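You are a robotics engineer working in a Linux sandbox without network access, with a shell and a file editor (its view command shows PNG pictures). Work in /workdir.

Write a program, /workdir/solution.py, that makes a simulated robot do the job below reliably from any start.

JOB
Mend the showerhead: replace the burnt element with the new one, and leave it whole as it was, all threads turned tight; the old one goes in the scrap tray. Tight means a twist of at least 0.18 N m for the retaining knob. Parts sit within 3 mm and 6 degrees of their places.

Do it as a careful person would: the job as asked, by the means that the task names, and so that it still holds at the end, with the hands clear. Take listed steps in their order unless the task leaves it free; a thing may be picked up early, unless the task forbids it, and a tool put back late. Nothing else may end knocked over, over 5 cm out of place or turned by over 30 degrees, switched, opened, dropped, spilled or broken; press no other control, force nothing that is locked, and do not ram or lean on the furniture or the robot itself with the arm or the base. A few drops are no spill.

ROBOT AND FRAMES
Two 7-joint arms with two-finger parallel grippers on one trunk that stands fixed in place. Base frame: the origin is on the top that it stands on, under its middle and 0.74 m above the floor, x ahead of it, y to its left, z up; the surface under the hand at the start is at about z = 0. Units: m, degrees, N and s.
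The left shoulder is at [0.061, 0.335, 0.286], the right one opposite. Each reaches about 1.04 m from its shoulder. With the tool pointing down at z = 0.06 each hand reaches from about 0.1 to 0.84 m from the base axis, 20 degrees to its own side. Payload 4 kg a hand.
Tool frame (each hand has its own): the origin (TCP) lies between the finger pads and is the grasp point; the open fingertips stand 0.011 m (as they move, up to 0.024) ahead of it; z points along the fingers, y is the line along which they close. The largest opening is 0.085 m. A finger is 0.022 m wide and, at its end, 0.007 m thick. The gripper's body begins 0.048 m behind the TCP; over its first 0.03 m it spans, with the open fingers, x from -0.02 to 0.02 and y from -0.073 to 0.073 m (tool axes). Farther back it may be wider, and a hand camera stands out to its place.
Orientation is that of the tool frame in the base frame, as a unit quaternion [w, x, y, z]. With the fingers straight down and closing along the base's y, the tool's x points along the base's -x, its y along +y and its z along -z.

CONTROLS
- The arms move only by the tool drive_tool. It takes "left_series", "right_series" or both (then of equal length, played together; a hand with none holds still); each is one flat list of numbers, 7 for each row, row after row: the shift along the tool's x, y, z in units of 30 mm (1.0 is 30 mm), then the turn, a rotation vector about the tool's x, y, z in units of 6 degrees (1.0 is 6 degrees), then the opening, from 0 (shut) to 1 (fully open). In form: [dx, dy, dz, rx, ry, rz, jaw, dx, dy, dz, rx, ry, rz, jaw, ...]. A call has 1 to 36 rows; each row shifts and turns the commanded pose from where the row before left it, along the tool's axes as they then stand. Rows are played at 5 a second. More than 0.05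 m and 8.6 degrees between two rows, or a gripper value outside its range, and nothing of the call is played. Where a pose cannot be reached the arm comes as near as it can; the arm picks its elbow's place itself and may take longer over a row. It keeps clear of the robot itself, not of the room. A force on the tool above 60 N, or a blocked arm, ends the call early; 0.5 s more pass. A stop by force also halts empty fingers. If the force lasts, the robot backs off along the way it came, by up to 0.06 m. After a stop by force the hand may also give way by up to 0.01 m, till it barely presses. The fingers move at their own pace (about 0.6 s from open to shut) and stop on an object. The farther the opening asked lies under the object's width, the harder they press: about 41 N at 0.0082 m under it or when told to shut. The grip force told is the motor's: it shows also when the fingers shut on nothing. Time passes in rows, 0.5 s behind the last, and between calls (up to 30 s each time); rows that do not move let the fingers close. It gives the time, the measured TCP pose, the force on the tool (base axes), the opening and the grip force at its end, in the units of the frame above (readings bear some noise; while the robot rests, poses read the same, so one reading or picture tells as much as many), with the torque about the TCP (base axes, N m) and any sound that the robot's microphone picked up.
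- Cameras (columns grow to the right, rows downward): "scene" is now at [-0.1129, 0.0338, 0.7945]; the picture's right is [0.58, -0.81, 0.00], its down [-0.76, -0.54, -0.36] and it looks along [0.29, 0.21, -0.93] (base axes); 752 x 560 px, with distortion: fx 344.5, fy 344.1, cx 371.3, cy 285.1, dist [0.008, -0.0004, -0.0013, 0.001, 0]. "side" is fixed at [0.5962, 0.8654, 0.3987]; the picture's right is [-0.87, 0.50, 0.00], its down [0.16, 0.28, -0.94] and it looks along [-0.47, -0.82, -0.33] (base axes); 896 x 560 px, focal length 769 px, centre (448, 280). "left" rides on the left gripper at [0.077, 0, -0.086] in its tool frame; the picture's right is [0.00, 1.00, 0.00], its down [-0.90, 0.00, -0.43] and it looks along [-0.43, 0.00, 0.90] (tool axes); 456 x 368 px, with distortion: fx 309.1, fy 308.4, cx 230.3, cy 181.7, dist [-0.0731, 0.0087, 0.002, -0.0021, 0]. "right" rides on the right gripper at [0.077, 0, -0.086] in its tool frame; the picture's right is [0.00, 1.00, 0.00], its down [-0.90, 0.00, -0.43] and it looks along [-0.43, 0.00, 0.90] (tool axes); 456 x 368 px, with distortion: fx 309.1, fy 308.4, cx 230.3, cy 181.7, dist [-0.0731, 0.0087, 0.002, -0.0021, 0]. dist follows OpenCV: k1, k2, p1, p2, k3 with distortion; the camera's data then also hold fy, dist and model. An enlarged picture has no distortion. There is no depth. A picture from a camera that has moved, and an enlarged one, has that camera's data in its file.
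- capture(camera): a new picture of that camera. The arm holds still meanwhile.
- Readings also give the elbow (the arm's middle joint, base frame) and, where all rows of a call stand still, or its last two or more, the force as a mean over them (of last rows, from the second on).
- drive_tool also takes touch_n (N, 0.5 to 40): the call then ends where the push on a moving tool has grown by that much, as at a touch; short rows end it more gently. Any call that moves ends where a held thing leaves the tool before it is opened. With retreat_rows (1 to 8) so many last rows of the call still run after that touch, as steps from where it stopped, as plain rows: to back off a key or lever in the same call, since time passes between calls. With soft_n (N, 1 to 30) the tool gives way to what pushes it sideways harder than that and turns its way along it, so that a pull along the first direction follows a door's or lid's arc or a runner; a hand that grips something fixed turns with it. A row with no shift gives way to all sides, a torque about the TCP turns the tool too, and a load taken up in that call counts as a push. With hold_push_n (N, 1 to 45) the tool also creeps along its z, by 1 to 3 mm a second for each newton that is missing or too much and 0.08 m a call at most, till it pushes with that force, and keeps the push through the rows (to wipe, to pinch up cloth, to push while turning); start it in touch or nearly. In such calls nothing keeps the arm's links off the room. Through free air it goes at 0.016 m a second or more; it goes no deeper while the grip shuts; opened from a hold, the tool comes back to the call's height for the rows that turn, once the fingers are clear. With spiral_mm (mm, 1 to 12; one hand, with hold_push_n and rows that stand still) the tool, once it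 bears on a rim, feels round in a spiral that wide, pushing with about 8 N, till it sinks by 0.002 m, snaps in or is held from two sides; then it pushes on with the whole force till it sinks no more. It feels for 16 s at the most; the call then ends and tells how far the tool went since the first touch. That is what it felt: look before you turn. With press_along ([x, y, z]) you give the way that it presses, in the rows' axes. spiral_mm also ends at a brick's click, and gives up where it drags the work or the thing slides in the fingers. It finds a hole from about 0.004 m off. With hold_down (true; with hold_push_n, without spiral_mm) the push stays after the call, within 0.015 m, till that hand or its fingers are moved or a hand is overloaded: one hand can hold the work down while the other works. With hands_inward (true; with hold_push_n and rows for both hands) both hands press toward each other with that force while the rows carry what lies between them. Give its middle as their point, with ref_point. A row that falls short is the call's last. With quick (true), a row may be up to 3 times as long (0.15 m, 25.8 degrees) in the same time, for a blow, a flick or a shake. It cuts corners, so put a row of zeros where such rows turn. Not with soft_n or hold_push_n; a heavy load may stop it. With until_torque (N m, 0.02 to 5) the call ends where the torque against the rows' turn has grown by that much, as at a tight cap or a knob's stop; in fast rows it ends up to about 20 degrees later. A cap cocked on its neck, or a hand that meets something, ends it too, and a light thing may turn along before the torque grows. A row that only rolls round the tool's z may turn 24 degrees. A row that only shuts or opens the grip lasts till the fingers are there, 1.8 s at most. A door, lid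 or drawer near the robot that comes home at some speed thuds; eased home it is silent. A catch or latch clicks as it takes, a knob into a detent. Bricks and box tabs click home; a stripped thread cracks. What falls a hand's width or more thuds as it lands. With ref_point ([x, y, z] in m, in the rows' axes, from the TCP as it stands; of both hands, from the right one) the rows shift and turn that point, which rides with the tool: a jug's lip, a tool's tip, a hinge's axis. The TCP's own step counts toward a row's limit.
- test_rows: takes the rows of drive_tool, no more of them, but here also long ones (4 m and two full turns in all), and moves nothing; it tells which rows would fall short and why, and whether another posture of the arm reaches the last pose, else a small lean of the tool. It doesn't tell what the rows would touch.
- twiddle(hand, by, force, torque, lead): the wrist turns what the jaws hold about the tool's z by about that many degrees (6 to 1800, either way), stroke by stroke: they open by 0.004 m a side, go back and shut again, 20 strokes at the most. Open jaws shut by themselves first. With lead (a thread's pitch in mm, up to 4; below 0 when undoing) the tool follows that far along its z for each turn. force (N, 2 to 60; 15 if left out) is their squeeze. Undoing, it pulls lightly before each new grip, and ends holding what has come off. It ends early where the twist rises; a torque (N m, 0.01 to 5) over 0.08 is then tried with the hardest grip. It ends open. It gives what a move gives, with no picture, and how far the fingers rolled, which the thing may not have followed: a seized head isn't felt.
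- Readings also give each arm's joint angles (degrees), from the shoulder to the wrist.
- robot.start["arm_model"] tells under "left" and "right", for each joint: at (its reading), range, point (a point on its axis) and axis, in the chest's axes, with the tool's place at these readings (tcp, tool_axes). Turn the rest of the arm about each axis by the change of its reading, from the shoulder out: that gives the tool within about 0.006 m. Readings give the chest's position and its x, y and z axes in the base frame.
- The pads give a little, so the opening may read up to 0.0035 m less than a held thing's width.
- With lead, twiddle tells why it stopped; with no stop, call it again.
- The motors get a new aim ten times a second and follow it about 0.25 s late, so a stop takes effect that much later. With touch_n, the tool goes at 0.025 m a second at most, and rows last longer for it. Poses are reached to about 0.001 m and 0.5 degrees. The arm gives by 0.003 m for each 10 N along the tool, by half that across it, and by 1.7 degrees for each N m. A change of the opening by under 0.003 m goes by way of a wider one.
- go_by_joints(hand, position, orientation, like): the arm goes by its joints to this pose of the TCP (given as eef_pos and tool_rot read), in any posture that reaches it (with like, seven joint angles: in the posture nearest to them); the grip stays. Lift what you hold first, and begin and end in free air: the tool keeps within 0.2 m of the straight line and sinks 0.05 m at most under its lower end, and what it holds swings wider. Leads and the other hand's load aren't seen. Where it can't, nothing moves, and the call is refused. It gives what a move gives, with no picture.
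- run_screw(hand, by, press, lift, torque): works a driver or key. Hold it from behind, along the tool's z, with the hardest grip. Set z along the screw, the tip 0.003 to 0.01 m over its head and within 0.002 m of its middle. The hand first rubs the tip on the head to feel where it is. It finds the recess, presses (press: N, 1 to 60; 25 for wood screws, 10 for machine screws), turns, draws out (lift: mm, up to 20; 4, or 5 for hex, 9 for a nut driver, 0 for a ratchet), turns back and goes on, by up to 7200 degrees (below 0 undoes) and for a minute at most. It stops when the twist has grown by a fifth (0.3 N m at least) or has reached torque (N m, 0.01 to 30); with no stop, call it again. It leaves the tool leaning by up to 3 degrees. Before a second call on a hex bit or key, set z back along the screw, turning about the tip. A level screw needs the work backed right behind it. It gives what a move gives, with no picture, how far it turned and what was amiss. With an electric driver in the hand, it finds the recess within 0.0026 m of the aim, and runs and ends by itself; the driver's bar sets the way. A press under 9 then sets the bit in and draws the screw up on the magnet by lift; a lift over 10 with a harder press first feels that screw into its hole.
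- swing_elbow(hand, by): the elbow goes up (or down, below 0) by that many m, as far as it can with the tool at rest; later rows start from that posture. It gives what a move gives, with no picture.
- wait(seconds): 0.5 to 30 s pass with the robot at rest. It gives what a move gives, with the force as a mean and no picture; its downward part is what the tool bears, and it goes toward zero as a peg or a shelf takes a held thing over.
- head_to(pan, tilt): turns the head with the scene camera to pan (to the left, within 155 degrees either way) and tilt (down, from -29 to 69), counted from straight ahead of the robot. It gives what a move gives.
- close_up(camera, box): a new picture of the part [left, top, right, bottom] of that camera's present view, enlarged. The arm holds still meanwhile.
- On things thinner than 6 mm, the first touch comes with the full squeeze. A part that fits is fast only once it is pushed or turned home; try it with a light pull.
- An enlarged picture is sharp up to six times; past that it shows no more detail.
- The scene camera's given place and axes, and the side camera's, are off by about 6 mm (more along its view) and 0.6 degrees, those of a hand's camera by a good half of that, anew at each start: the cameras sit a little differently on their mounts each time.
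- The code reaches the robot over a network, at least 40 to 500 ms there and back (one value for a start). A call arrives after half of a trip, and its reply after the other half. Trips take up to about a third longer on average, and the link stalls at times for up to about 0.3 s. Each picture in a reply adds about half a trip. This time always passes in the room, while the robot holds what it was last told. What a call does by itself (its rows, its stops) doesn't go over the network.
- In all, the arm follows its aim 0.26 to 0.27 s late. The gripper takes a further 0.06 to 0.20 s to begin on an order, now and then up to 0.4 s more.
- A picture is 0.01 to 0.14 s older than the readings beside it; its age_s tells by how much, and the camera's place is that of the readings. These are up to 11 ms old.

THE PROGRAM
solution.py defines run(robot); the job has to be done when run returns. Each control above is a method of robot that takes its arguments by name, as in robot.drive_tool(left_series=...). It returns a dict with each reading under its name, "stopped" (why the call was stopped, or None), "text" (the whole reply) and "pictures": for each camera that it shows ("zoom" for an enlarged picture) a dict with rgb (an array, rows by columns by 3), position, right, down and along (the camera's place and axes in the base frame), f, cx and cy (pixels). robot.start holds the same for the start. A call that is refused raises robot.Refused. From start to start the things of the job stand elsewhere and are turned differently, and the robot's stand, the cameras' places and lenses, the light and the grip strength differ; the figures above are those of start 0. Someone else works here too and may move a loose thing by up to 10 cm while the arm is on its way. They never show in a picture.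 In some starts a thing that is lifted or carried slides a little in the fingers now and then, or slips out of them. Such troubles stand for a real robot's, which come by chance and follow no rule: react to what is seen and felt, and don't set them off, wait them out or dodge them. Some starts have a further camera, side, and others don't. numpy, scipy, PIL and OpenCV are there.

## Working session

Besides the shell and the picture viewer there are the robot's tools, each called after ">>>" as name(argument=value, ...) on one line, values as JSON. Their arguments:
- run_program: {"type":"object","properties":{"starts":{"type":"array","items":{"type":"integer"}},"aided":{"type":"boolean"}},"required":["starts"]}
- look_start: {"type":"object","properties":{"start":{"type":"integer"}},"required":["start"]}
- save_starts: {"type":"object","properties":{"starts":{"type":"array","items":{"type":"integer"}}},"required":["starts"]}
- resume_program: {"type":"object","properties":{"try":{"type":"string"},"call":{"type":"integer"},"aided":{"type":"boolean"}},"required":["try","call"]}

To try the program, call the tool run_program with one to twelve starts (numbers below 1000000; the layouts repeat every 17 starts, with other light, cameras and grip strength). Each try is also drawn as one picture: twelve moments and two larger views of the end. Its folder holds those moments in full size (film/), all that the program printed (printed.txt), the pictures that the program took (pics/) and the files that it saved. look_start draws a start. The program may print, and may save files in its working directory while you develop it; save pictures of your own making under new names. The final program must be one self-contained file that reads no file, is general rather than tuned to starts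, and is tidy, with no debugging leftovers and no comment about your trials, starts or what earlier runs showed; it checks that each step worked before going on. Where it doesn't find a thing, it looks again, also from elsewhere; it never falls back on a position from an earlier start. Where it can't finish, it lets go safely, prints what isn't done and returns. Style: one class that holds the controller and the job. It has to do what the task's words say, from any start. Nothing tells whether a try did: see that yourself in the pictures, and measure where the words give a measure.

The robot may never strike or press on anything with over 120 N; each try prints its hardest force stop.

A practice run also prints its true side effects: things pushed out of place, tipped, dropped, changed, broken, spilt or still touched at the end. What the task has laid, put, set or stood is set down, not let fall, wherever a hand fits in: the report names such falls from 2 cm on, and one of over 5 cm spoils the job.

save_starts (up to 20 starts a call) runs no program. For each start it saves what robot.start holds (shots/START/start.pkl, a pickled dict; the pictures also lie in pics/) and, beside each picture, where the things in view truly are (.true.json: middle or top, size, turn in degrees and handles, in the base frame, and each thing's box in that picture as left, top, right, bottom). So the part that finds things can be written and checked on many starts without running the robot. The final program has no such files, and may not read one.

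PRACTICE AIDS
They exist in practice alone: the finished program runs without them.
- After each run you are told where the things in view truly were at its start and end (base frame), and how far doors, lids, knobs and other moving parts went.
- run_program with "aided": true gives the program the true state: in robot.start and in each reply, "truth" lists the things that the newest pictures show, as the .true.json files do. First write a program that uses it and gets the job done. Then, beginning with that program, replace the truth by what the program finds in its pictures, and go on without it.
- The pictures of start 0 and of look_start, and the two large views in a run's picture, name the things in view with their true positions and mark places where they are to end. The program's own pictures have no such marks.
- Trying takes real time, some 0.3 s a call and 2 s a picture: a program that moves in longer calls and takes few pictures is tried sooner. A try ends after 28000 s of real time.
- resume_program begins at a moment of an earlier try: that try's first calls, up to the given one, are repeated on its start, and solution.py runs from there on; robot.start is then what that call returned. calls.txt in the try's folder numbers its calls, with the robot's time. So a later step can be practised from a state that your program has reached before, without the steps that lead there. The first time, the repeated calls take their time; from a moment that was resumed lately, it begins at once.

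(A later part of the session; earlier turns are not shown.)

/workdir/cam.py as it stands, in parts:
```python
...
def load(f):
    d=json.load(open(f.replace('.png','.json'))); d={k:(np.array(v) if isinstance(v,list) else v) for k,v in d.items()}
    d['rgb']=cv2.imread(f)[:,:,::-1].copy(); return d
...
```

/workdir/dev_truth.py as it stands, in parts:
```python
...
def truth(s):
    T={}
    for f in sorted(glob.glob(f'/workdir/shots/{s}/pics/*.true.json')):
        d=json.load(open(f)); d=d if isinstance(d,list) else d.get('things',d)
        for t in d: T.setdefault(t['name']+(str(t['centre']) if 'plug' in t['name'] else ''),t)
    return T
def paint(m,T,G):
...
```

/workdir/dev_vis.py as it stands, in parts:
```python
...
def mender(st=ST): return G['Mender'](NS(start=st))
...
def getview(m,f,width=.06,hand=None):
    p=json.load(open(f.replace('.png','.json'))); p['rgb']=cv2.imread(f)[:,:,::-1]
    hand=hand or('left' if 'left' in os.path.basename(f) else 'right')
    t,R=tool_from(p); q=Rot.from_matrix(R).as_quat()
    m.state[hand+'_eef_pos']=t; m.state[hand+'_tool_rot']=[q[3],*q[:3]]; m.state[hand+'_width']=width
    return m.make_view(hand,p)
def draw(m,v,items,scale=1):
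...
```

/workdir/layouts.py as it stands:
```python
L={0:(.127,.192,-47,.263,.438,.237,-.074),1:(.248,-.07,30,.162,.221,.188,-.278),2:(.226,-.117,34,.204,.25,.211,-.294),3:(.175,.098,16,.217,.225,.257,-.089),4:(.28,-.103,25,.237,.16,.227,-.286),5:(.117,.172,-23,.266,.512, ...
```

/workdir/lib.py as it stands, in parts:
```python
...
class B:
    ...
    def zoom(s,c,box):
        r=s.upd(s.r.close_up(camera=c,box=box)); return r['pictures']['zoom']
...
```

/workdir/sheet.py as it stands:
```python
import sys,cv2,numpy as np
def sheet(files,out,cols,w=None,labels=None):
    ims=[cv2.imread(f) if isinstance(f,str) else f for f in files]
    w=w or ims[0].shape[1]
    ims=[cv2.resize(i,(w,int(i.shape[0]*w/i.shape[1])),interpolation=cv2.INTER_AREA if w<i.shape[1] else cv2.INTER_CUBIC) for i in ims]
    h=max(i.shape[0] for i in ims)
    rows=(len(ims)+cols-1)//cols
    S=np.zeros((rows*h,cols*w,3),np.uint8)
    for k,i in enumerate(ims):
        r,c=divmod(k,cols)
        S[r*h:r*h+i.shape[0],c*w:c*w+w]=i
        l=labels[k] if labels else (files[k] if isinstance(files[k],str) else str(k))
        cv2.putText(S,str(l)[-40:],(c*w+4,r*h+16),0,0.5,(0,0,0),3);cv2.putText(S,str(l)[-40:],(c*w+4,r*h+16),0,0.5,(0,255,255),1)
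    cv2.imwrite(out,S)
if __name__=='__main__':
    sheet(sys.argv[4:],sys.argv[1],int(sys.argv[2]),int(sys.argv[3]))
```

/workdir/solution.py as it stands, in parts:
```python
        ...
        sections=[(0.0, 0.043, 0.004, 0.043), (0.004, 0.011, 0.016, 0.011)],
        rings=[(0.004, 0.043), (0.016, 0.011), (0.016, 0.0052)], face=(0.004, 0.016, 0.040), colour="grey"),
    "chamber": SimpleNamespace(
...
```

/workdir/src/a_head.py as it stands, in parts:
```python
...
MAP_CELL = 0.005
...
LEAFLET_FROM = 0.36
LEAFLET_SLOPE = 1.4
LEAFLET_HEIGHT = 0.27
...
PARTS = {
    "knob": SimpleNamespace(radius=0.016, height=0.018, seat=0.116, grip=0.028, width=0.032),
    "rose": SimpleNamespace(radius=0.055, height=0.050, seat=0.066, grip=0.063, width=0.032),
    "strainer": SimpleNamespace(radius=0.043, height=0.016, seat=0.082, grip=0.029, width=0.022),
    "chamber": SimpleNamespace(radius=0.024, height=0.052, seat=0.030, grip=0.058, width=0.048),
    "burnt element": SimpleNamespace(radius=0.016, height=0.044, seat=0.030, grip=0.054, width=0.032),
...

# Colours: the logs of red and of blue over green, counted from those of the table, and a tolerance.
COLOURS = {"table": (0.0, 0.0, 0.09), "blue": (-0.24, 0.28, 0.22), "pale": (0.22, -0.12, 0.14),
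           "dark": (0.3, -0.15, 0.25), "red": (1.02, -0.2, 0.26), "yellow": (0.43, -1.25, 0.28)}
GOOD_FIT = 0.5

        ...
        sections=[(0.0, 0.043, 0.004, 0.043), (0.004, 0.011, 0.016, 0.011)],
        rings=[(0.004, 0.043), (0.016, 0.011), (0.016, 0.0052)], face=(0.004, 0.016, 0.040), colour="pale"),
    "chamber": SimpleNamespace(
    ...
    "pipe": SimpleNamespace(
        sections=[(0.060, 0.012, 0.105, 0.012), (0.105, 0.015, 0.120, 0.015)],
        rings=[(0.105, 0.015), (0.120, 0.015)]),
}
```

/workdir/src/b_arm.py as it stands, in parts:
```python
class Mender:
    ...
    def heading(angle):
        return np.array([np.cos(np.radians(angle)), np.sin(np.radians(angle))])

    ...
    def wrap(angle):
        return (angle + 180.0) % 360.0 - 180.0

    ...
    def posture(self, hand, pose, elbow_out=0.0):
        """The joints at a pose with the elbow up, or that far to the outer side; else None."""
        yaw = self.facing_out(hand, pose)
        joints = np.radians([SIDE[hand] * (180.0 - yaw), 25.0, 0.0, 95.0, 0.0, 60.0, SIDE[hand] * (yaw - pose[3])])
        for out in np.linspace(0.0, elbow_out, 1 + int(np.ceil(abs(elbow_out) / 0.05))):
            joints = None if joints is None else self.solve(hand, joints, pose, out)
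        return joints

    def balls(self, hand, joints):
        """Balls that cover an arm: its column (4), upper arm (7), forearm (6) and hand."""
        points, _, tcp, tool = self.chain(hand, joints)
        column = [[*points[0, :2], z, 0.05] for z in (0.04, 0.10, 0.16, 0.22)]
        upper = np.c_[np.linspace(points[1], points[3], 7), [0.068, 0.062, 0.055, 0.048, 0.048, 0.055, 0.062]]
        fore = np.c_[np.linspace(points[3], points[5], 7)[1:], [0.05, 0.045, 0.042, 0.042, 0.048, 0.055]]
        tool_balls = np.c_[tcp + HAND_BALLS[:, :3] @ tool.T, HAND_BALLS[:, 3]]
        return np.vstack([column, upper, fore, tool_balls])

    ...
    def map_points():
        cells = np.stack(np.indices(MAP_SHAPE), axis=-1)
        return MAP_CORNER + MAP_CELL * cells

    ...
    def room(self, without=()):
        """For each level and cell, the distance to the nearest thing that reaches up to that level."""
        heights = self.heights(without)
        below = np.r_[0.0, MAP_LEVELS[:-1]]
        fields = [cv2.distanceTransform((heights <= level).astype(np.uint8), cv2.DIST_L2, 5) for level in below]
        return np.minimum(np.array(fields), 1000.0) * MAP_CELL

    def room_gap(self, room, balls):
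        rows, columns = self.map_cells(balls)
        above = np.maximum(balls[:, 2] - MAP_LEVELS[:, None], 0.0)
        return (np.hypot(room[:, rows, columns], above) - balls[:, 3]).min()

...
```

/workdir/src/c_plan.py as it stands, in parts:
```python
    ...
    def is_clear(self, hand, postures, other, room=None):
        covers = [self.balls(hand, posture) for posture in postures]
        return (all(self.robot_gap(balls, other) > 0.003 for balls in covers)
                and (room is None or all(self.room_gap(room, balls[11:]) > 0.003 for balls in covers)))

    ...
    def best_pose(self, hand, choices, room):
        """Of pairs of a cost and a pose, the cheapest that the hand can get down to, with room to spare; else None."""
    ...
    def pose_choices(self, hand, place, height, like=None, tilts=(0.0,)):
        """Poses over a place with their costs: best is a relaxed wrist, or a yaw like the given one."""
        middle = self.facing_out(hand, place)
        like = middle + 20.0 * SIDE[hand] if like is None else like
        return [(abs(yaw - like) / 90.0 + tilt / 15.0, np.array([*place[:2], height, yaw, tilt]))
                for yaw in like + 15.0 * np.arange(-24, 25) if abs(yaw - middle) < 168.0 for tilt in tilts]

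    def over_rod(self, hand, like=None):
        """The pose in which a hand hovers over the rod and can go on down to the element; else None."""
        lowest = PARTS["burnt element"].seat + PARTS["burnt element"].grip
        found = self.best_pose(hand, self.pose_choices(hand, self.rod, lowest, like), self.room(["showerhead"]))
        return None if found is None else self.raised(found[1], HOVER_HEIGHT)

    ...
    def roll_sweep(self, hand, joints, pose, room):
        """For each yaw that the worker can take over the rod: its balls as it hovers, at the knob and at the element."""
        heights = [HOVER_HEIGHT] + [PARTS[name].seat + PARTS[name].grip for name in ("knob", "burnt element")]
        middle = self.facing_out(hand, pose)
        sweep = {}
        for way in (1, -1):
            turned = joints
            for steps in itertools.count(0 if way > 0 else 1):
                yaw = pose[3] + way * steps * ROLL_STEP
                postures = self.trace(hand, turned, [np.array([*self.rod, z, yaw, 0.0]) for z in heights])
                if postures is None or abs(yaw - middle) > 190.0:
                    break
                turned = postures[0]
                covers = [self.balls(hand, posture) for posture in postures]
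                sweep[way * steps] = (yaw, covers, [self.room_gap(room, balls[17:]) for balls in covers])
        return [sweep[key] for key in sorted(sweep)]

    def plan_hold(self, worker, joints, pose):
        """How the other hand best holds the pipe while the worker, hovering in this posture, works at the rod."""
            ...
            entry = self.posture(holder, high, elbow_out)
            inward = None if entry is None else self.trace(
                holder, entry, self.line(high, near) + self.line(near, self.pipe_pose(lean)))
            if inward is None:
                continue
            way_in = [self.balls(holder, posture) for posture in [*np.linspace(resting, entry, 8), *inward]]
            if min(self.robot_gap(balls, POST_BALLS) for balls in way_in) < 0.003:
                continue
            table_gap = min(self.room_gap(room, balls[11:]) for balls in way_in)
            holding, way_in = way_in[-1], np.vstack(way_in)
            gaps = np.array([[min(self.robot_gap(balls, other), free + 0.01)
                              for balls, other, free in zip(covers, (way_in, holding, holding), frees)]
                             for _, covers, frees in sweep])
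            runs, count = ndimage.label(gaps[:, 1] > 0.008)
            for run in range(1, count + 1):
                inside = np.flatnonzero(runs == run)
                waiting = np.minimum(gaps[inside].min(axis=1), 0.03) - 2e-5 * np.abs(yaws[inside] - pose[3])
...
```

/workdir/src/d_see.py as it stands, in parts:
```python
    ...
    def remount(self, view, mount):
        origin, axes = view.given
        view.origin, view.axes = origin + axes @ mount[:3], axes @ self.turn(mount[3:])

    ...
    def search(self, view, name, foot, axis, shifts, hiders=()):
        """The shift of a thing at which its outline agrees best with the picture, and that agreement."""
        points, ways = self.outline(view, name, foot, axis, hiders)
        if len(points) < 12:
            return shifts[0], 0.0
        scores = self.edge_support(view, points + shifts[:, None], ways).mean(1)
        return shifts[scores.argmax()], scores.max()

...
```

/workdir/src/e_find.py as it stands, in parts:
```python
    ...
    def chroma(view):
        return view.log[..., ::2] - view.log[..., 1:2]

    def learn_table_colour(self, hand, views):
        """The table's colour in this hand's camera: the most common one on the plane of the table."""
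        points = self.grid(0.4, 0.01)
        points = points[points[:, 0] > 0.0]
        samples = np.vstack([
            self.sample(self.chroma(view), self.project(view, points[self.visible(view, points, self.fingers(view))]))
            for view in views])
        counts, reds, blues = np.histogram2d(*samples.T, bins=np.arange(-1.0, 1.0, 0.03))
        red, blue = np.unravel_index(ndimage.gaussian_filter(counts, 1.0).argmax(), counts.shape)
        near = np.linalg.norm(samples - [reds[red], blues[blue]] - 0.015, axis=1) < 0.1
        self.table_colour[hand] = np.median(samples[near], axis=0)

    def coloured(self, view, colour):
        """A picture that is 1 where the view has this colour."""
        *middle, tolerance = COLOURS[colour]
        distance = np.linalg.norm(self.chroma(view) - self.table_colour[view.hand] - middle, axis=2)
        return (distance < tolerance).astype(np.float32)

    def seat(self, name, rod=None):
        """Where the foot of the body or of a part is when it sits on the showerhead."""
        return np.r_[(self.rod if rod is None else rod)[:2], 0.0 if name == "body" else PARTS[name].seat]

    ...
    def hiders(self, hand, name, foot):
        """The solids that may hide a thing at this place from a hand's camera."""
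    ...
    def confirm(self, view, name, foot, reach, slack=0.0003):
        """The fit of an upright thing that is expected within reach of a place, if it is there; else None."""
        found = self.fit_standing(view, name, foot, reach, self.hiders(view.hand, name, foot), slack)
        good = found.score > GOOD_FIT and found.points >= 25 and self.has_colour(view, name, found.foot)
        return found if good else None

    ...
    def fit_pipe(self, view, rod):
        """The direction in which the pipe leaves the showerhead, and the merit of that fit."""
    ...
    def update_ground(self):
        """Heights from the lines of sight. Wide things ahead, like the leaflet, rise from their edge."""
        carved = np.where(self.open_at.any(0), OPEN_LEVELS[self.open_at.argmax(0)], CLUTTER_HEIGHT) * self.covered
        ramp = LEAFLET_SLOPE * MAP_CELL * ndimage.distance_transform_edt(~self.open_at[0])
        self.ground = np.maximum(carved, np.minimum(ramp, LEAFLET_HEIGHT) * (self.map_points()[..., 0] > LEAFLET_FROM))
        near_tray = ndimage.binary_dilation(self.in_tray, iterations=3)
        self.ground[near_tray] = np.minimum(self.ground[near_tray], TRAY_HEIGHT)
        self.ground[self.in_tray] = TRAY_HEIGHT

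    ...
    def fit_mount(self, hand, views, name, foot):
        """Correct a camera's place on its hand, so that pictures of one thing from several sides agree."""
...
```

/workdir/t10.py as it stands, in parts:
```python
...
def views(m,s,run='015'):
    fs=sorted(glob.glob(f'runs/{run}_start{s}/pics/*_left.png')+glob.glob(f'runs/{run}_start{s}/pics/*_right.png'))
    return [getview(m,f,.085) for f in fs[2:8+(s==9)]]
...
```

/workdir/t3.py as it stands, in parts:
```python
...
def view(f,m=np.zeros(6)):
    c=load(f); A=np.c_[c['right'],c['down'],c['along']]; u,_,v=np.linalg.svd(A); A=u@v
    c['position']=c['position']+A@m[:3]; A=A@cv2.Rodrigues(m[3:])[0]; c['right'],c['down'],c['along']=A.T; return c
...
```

View /workdir/v/a.png

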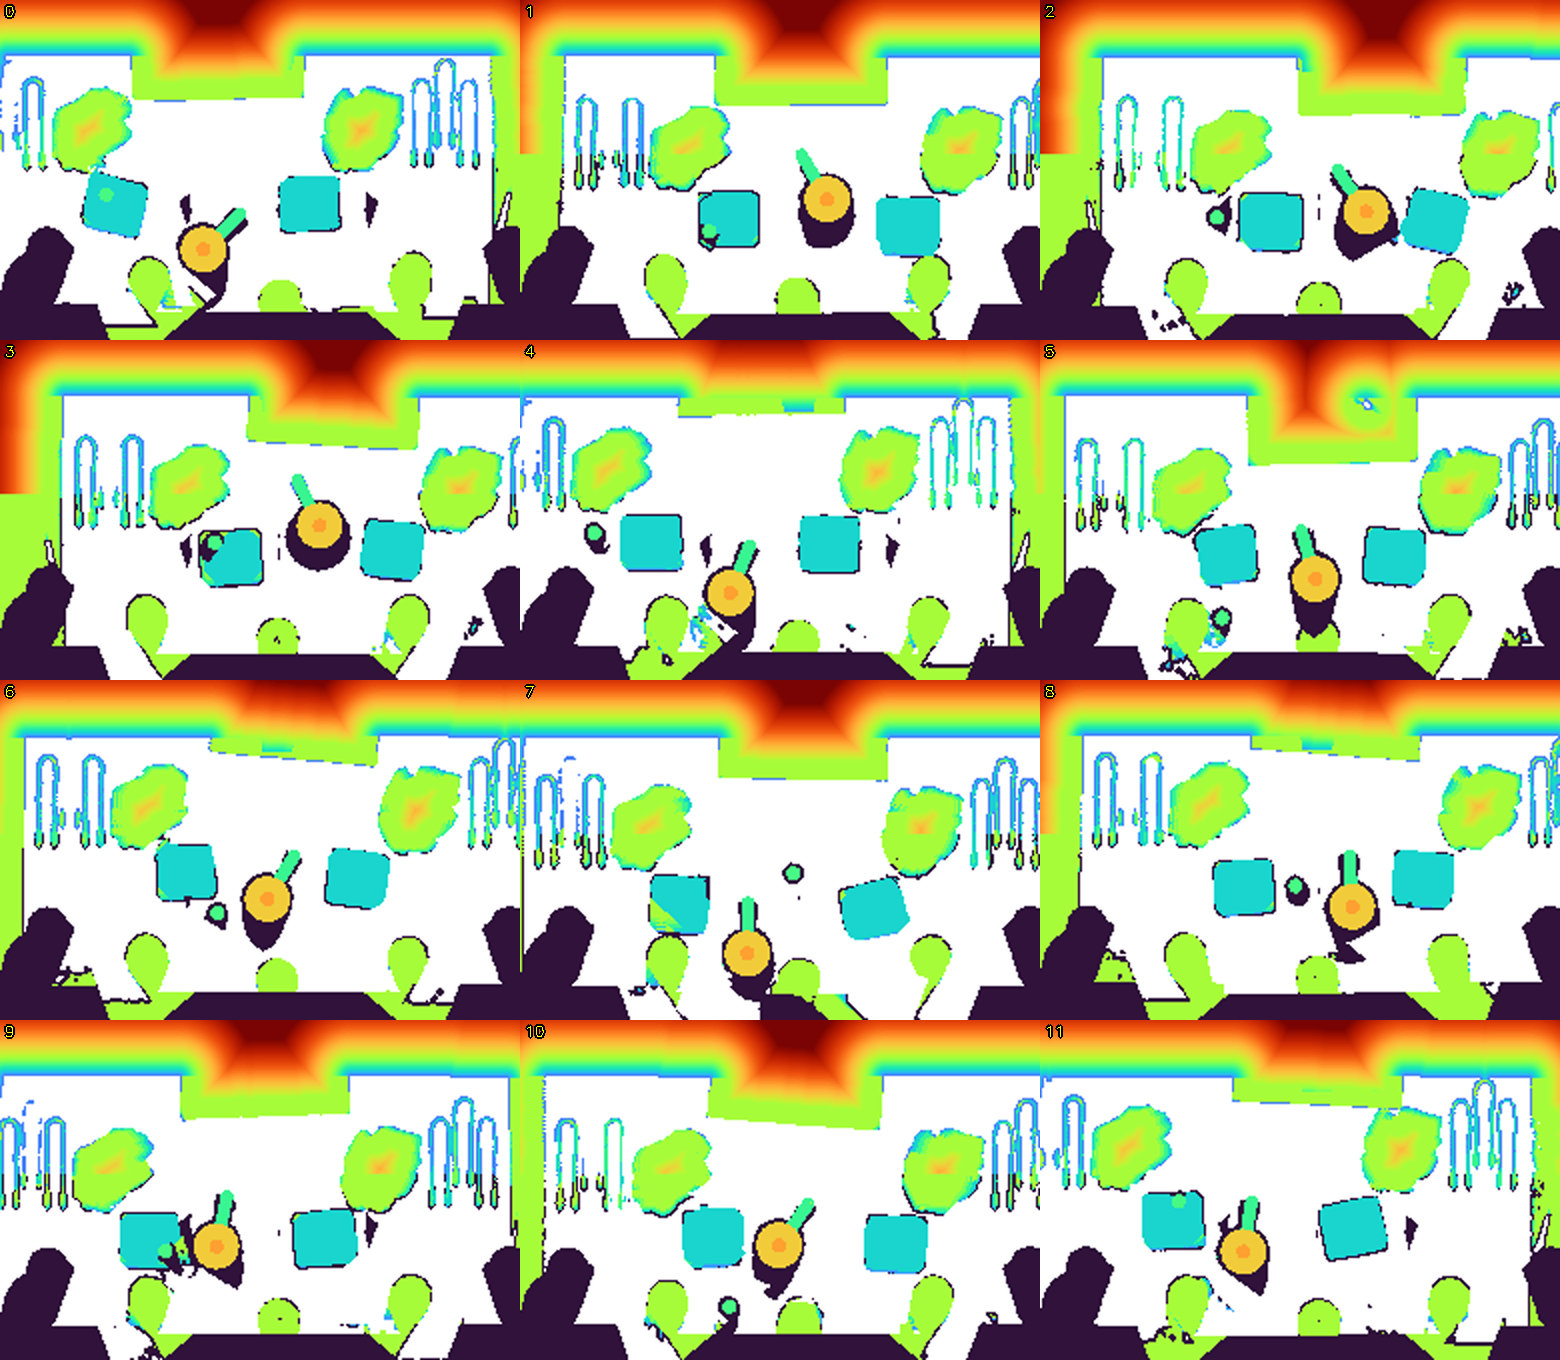

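```bash
cd /workdir && python - <<'EOF'
s=open('/workdir/src/e_find.py').read()
s=s.replace('''        ramp = LEAFLET_SLOPE * MAP_CELL * ndimage.distance_transform_edt(~self.open_at[0])
        self.ground = np.maximum(carved, np.minimum(ramp, LEAFLET_HEIGHT) * (self.map_points()[..., 0] > LEAFLET_FROM))
''','''        ahead = self.map_points()[..., 0]
        edge = np.maximum((ahead * ndimage.binary_opening(self.open_at[0], np.ones((1, 7)))).max(0), LEAFLET_FROM)
        self.ground = np.maximum(carved, np.minimum(LEAFLET_SLOPE * (ahead - edge), LEAFLET_HEIGHT))
''')
s=s.replace('''"""Heights from the lines of sight. Wide things ahead, like the leaflet, rise from their edge."""''','''"""Heights from the lines of sight. What ends the bare table ahead, like the leaflet, rises from its edge."""''')
s=s.replace('''        return view.log[..., ::2] - view.log[..., 1:2]
''','''        """The logs of red and of blue over green, and that of green."""
        return np.dstack([view.log[..., ::2] - view.log[..., 1:2], view.log[..., 1]])
''')
s=s.replace("np.histogram2d(*samples.T, ","np.histogram2d(*samples.T[:2], ")
s=s.replace("np.linalg.norm(samples - [reds","np.linalg.norm(samples[:, :2] - [reds")
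s=s.replace('''        *middle, tolerance = COLOURS[colour]
        distance = np.linalg.norm(self.chroma(view) - self.table_colour[view.hand] - middle, axis=2)
        return (distance < tolerance).astype(np.float32)
''','''        *middle, tolerance, darkest, lightest = COLOURS[colour]
        shades = self.chroma(view) - self.table_colour[view.hand]
        return ((np.linalg.norm(shades[..., :2] - middle, axis=2) < tolerance)
                & (shades[..., 2] > darkest) & (shades[..., 2] < lightest)).astype(np.float32)
''')
open('/workdir/src/e_find.py','w').write(s)
s=open('/workdir/src/a_head.py').read()
a=s.index('# Colours:'); b=s.index('GOOD_FIT')
s=s[:a]+'''# Colours, counted from that of the table: the logs of red and of blue over green, their tolerance,
# and the least and the most of the log of green.
COLOURS = {
    "table": (0.0, 0.0, 0.09, -0.65, 1.0), "blue": (-0.24, 0.28, 0.22, -1.2, 1.0),
    "pale": (0.22, -0.12, 0.14, -0.45, 2.0), "grey": (0.17, -0.06, 0.11, -0.8, 0.6),
    "dark": (0.3, -0.12, 0.25, -3.0, -0.2),
    "red": (1.02, -0.2, 0.26, -2.0, 1.0), "yellow": (0.43, -1.25, 0.28, -2.0, 1.0)}
'''+s[b:]
s=s.replace('face=(0.004, 0.016, 0.040), colour="pale"','face=(0.004, 0.016, 0.040), colour="grey"')
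open('/workdir/src/a_head.py','w').write(s)
EOF
cat > t12.py <<'EOF'
from dev_vis import *
from layouts import L
from t10 import views
from sheet import sheet
import time,sys,re
ims=[]
for s in (0,1,2,4,5,6,8,9,12,13,14,16):
    m=mender(); V=views(m,s); l=L[s]; t0=time.time()
    for h in('left','right'): m.learn_table_colour(h,[v for v in V if v.hand==h])
    w=re.search(r'hover t=\d+ (\w+)',open(f'runs/015_start{s}/log.txt').read())[1]
    Z=sorted(glob.glob(f'runs/015_start{s}/pics/*zoom.png')); ZV=[getview(m,f,.085,w) for f in Z[:5]]
    m.rod=np.array(l[:2])+[.005,-.004]
    foot=m.fit_mount(w,ZV,'rose',m.seat('rose')); t=time.time()-t0
    for v in ZV: m.remount(v,m.mount[w])
    F=[m.confirm(v,'rose',foot,.004) for v in ZV]; K=[m.confirm(v,'knob',m.seat('knob',foot),.004) for v in ZV]
    m.rod=foot[:2]; a,b=m.fit_pipe(ZV[0],m.rod)
    print(s,w[0],(m.mount[w][:3]*1000).round(1),np.degrees(m.mount[w][3:]).round(2),'err',((foot[:2]-l[:2])*1000).round(1),'rose',[f and round(np.linalg.norm(f.foot-foot)*1000,1) for f in F],'knob',[f and round(np.linalg.norm(f.foot[:2]-foot[:2])*1000,1) for f in K],'pipe',round(m.wrap(a-l[2]),1),round(b,2),round(t,1))
    e=re.search(r'elem t=\d+ (\w+)',open(f'runs/015_start{s}/log.txt').read())
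    if e and e[1]==w:
        v=getview(m,Z[-1],.051,w); f=m.confirm(v,'new element',np.array([*l[3:5],.002]),.012,.002); print('    el',f and ((f.foot-[*l[3:5],0])*1000).round(1),f and round(f.score,2))
    ims.append(draw(m,ZV[0],[('pipe',np.r_[m.rod,.022],np.r_[m.heading(a),0],m.hiders(w,'pipe',m.rod))]))
sheet(ims[:6],'v/a.png',3,600)
EOF
python t12.py
```

```text
0 r [ 0.2  1.8 -7.8] [-0.45 -0.44  0.04] err [ 0.1 -0.3] rose [0.1, 0.1, 0.1, 0.3, 0.2] knob [0.2, 0.4, 0.2, 0.6, 0.5] pipe 0.4 0.17 2.3
    el [ 0.5 -0.2  3.4] 0.97
1 r [-1.2 -0.6  3.4] [-0.17  0.17 -0.13] err [ 0.  -0.8] rose [0.2, 0.1, 0.1, 0.2, 0.1] knob [0.2, 0.1, 0.2, 0.2, 0.2] pipe 0.3 0.15 2.0
    el [ 0.7 -0.2  4. ] 0.89
2 r [-1.1 -3.9 -3.9] [ 0.46  0.08 -0.05] err [-0.8 -0. ] rose [0.0, 0.0, 0.1, 0.1, 0.2] knob [0.0, 0.1, 0.2, 0.1, 0.2] pipe 0.7 0.13 2.2
    el [-0.2  0.5  0.1] 0.94
4 r [-1.   2.1  3.7] [ 0.05  0.43 -0.45] err [ 0.5 -0.4] rose [0.1, 0.0, 0.2, 0.1, 0.3] knob [0.0, 0.2, 0.3, 0.3, 0.1] pipe 1.0 0.17 2.1
    el [ 0.4 -0.2  3.9] 0.91
5 r [ 3.7 -0.8  7.8] [-0.14  0.01 -0.04] err [ 0.1 -0.5] rose [0.3, 0.6, 0.5, 0.7, 0.4] knob [0.2, 0.4, 0.2, 0.3, 0.2] pipe 0.5 0.15 2.2
6 l [ 1.4 -2.5  1.1] [ 0.25  0.04 -0.62] err [ 0.7 -1.6] rose [0.2, 0.2, 0.2, 0.2, 0.2] knob [0.3, 0.2, 0.3, 0.3, 0.4] pipe -0.5 0.13 2.3
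8 l [-0.8  2.1 -0.2] [-0.13  0.29 -0.55] err [ 0.2 -1.6] rose [0.0, 0.2, 0.1, 0.3, 0.1] knob [0.1, 0.3, 0.0, 0.1, 0.1] pipe 0.9 0.1 2.2
    el [-0.1 -1.3  0.8] 0.94
9 r [ 0.3 -0.1  1.9] [-0.18 -0.2  -0.13] err [ 0.7 -0.6] rose [0.0, 0.2, 0.1, 0.2, 0.1] knob [0.1, 0.2, 0.2, 0.2, 0.1] pipe 0.6 0.14 2.4
    el [ 0.5 -0.6 -0.1] 0.95
12 l [0.9 2.7 2. ] [-0.51  0.38 -0.02] err [2.2 0. ] rose [0.0, 0.2, 0.4, 0.0, 0.2] knob [0.2, 0.3, 0.1, 0.4, 0.1] pipe -0.7 0.12 2.3
    el [ 1.8 -0.7 -0.1] 0.95
13 r [3.4 2.4 1. ] [-0.17 -0.27  0.56] err [ 0.3 -0.4] rose [0.1, 0.1, 0.1, 0.3, 0.2] knob [0.1, 0.2, 0.2, 0.2, 0.2] pipe -0.4 0.13 2.3
    el [ 0.1 -0.3  3.7] 0.96
14 l [-1.2 -4.4  4. ] [ 0.07  0.39 -0.51] err [-1.2 -0.7] rose [0.0, 0.1, 0.3, 0.1, 0.2] knob [0.3, 0.3, 0.2, 0.3, 0.1] pipe -0.0 0.09 2.2
    el [-0.8 -0.7  0.1] 0.96
16 r [-0.4 -1.4  0.8] [-0.13  0.09  0.13] err [-0.7  0.4] rose [0.1, 0.1, 0.2, 0.2, 0.2] knob [0.2, 0.2, 0.3, 0.1, 0.3] pipe -0.3 0.13 2.3
    el [-0.8 -0.1  3.5] 0.95
```

View /workdir/v/a.png

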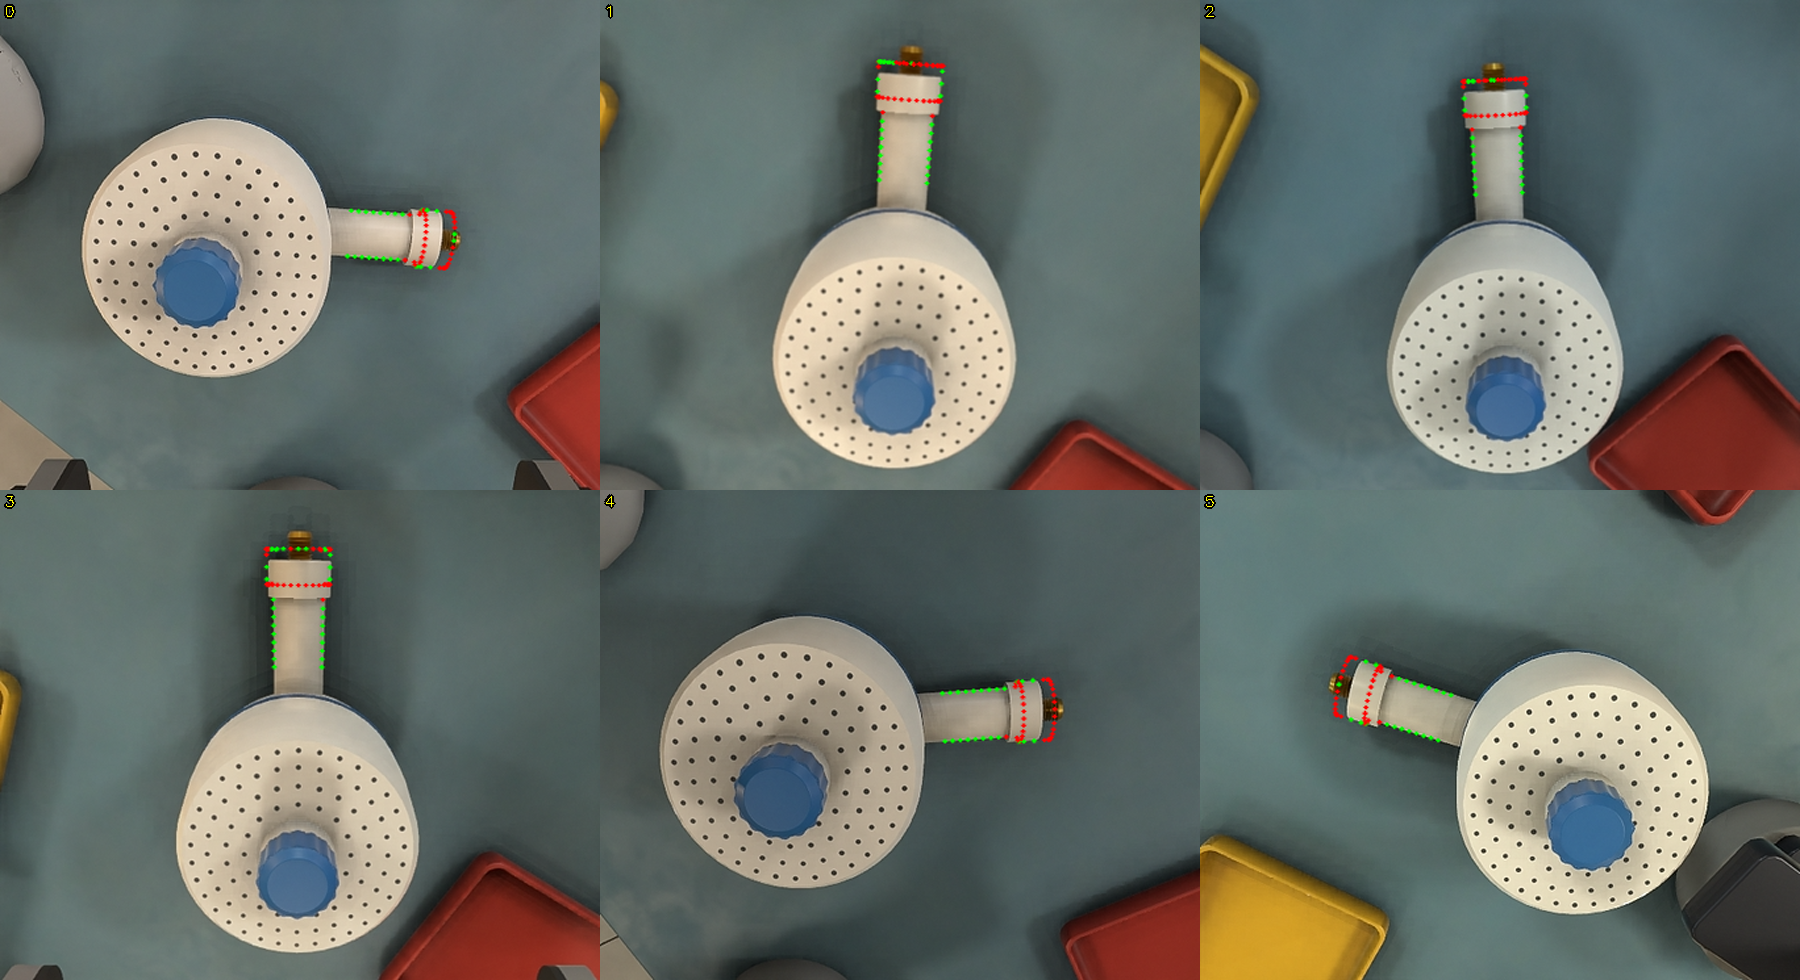

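```bash
cd /workdir && python - <<'EOF'
s=open('/workdir/src/a_head.py').read()
s=s.replace('''sections=[(0.060, 0.012, 0.105, 0.012), (0.105, 0.015, 0.120, 0.015)],
        rings=[(0.105, 0.015), (0.120, 0.015)]),''','''sections=[(0.055, 0.012, 0.099, 0.012), (0.099, 0.015, 0.115, 0.015)],
        rings=[(0.099, 0.015), (0.115, 0.015)]),''')
open('/workdir/src/a_head.py','w').write(s)
s=open('/workdir/src/c_plan.py').read()
s=s.replace("+ tilt / 15.0,","+ abs(tilt) / 15.0,")
s=s.replace("self.room_gap(room, balls[11:]) > 0.003","self.room_gap(room, balls[11:-1]) > 0.003").replace("balls[17:])","balls[17:-1])").replace("self.room_gap(room, balls[11:]) for","self.room_gap(room, balls[11:-1]) for")
open('/workdir/src/c_plan.py','w').write(s)
s=open('/workdir/src/b_arm.py').read()
s=s.replace('''its column (4), upper arm (7), forearm (6) and hand."""''','''its column (4), upper arm (7), forearm (6), hand and load (1)."""''')
s=s.replace('''        return np.vstack([column, upper, fore, tool_balls])''','''        load = [*(tcp + 0.02 * tool[:, 2]), PARTS[self.held[hand].name].radius if self.held[hand] else 0.0]
        return np.vstack([column, upper, fore, tool_balls, load])''')
open('/workdir/src/b_arm.py','w').write(s)
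EOF
cat > t13.py <<'EOF'
from dev_vis import *
from dev_truth import *
from layouts import L
import time
for s in range(17):
    st=pickle.load(open(f'shots/{s}/start.pkl','rb')); m=mender(st); T=truth(s); paint(m,T,G); l=L[s]
    m.loose['new element']=np.array([*l[3:5],0]); out=f'{s} '
    for h in('left','right'):
        t=time.time(); o=m.over_rod(h); j=None if o is None else m.posture(h,o); p=None if j is None else m.plan_hold(h,j,o)
        a=m.best_pose(h,m.pose_choices(h,np.array(l[5:]),.058,tilts=(0,10,-10,20,-20,30,-30)),m.room())
        b=m.best_pose(h,m.pose_choices(h,np.array(l[3:5]),.054,tilts=(0,15,-15,30,-30)),m.room(['new element']))
        f=lambda a: '-' if a is None else f'{a[0]:.1f}@{a[1][3]:.0f}/{a[1][4]:.0f}'
        out+=f"| {h[0]} hold {p and round(p.score,1)} tray {f(a):14} el {f(b):14} "
    print(out)
EOF
python t13.py
```

```text
0 | l hold None tray 0.9@134/0      el 2.1@228/-15    | r hold 2.3 tray 0.9@215/0      el 3.2@250/30     
1 | l hold 4.2 tray 0.9@122/0      el 2.0@153/-30    | r hold 4.4 tray 2.8@182/-30    el 0.0@239/0      
2 | l hold 4.1 tray 0.0@124/0      el 2.7@111/-30    | r hold 4.4 tray 1.3@173/-20    el 0.0@236/0      
3 | l hold 4.4 tray 0.9@135/0      el 1.2@181/-15    | r hold 4.4 tray 0.9@211/0      el 0.0@234/0      
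4 | l hold 4.2 tray 0.0@125/0      el 1.1@156/0      | r hold 4.4 tray 1.3@175/-20    el 1.1@230/0      
5 | l hold None tray 0.9@134/0      el 0.1@241/0      | r hold 3.7 tray 0.9@214/0      el -              
6 | l hold 4.4 tray 0.9@126/0      el -              | r hold 4.4 tray 1.6@203/-10    el 4.6@115/-30    
7 | l hold 4.1 tray 0.9@125/0      el 1.0@147/-15    | r hold 4.4 tray 2.2@173/-20    el 0.0@233/0      
8 | l hold 4.4 tray 0.9@130/0      el 2.1@154/-15    | r hold 4.2 tray 1.6@194/-10    el 0.1@239/0      
9 | l hold None tray 0.9@123/0      el 0.0@142/0      | r hold 4.4 tray 2.2@211/-20    el 0.0@220/0      
10 | l hold 4.3 tray 0.9@128/0      el 1.0@151/-15    | r hold 4.4 tray 1.6@181/-10    el 0.0@233/0      
11 | l hold 4.3 tray 0.9@123/0      el 1.1@132/0      | r hold 4.4 tray 2.2@170/-20    el 1.1@237/0      
12 | l hold 4.4 tray 0.0@128/0      el 0.0@140/0      | r hold 4.4 tray 0.7@179/-10    el 0.0@227/0      
13 | l hold None tray 0.9@128/0      el 2.6@194/-30    | r hold 4.3 tray 0.9@216/0      el 1.6@210/-15    
14 | l hold 4.4 tray 0.9@123/0      el 2.8@26/-30     | r hold 4.2 tray 2.2@195/-20    el 0.4@223/0      
15 | l hold 4.4 tray 0.9@132/0      el 2.3@179/-30    | r hold 4.4 tray 0.9@207/0      el 1.5@242/15     
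16 | l hold None tray 0.9@133/0      el 1.0@205/-15    | r hold 3.9 tray 0.9@215/0      el 1.0@231/15     
```

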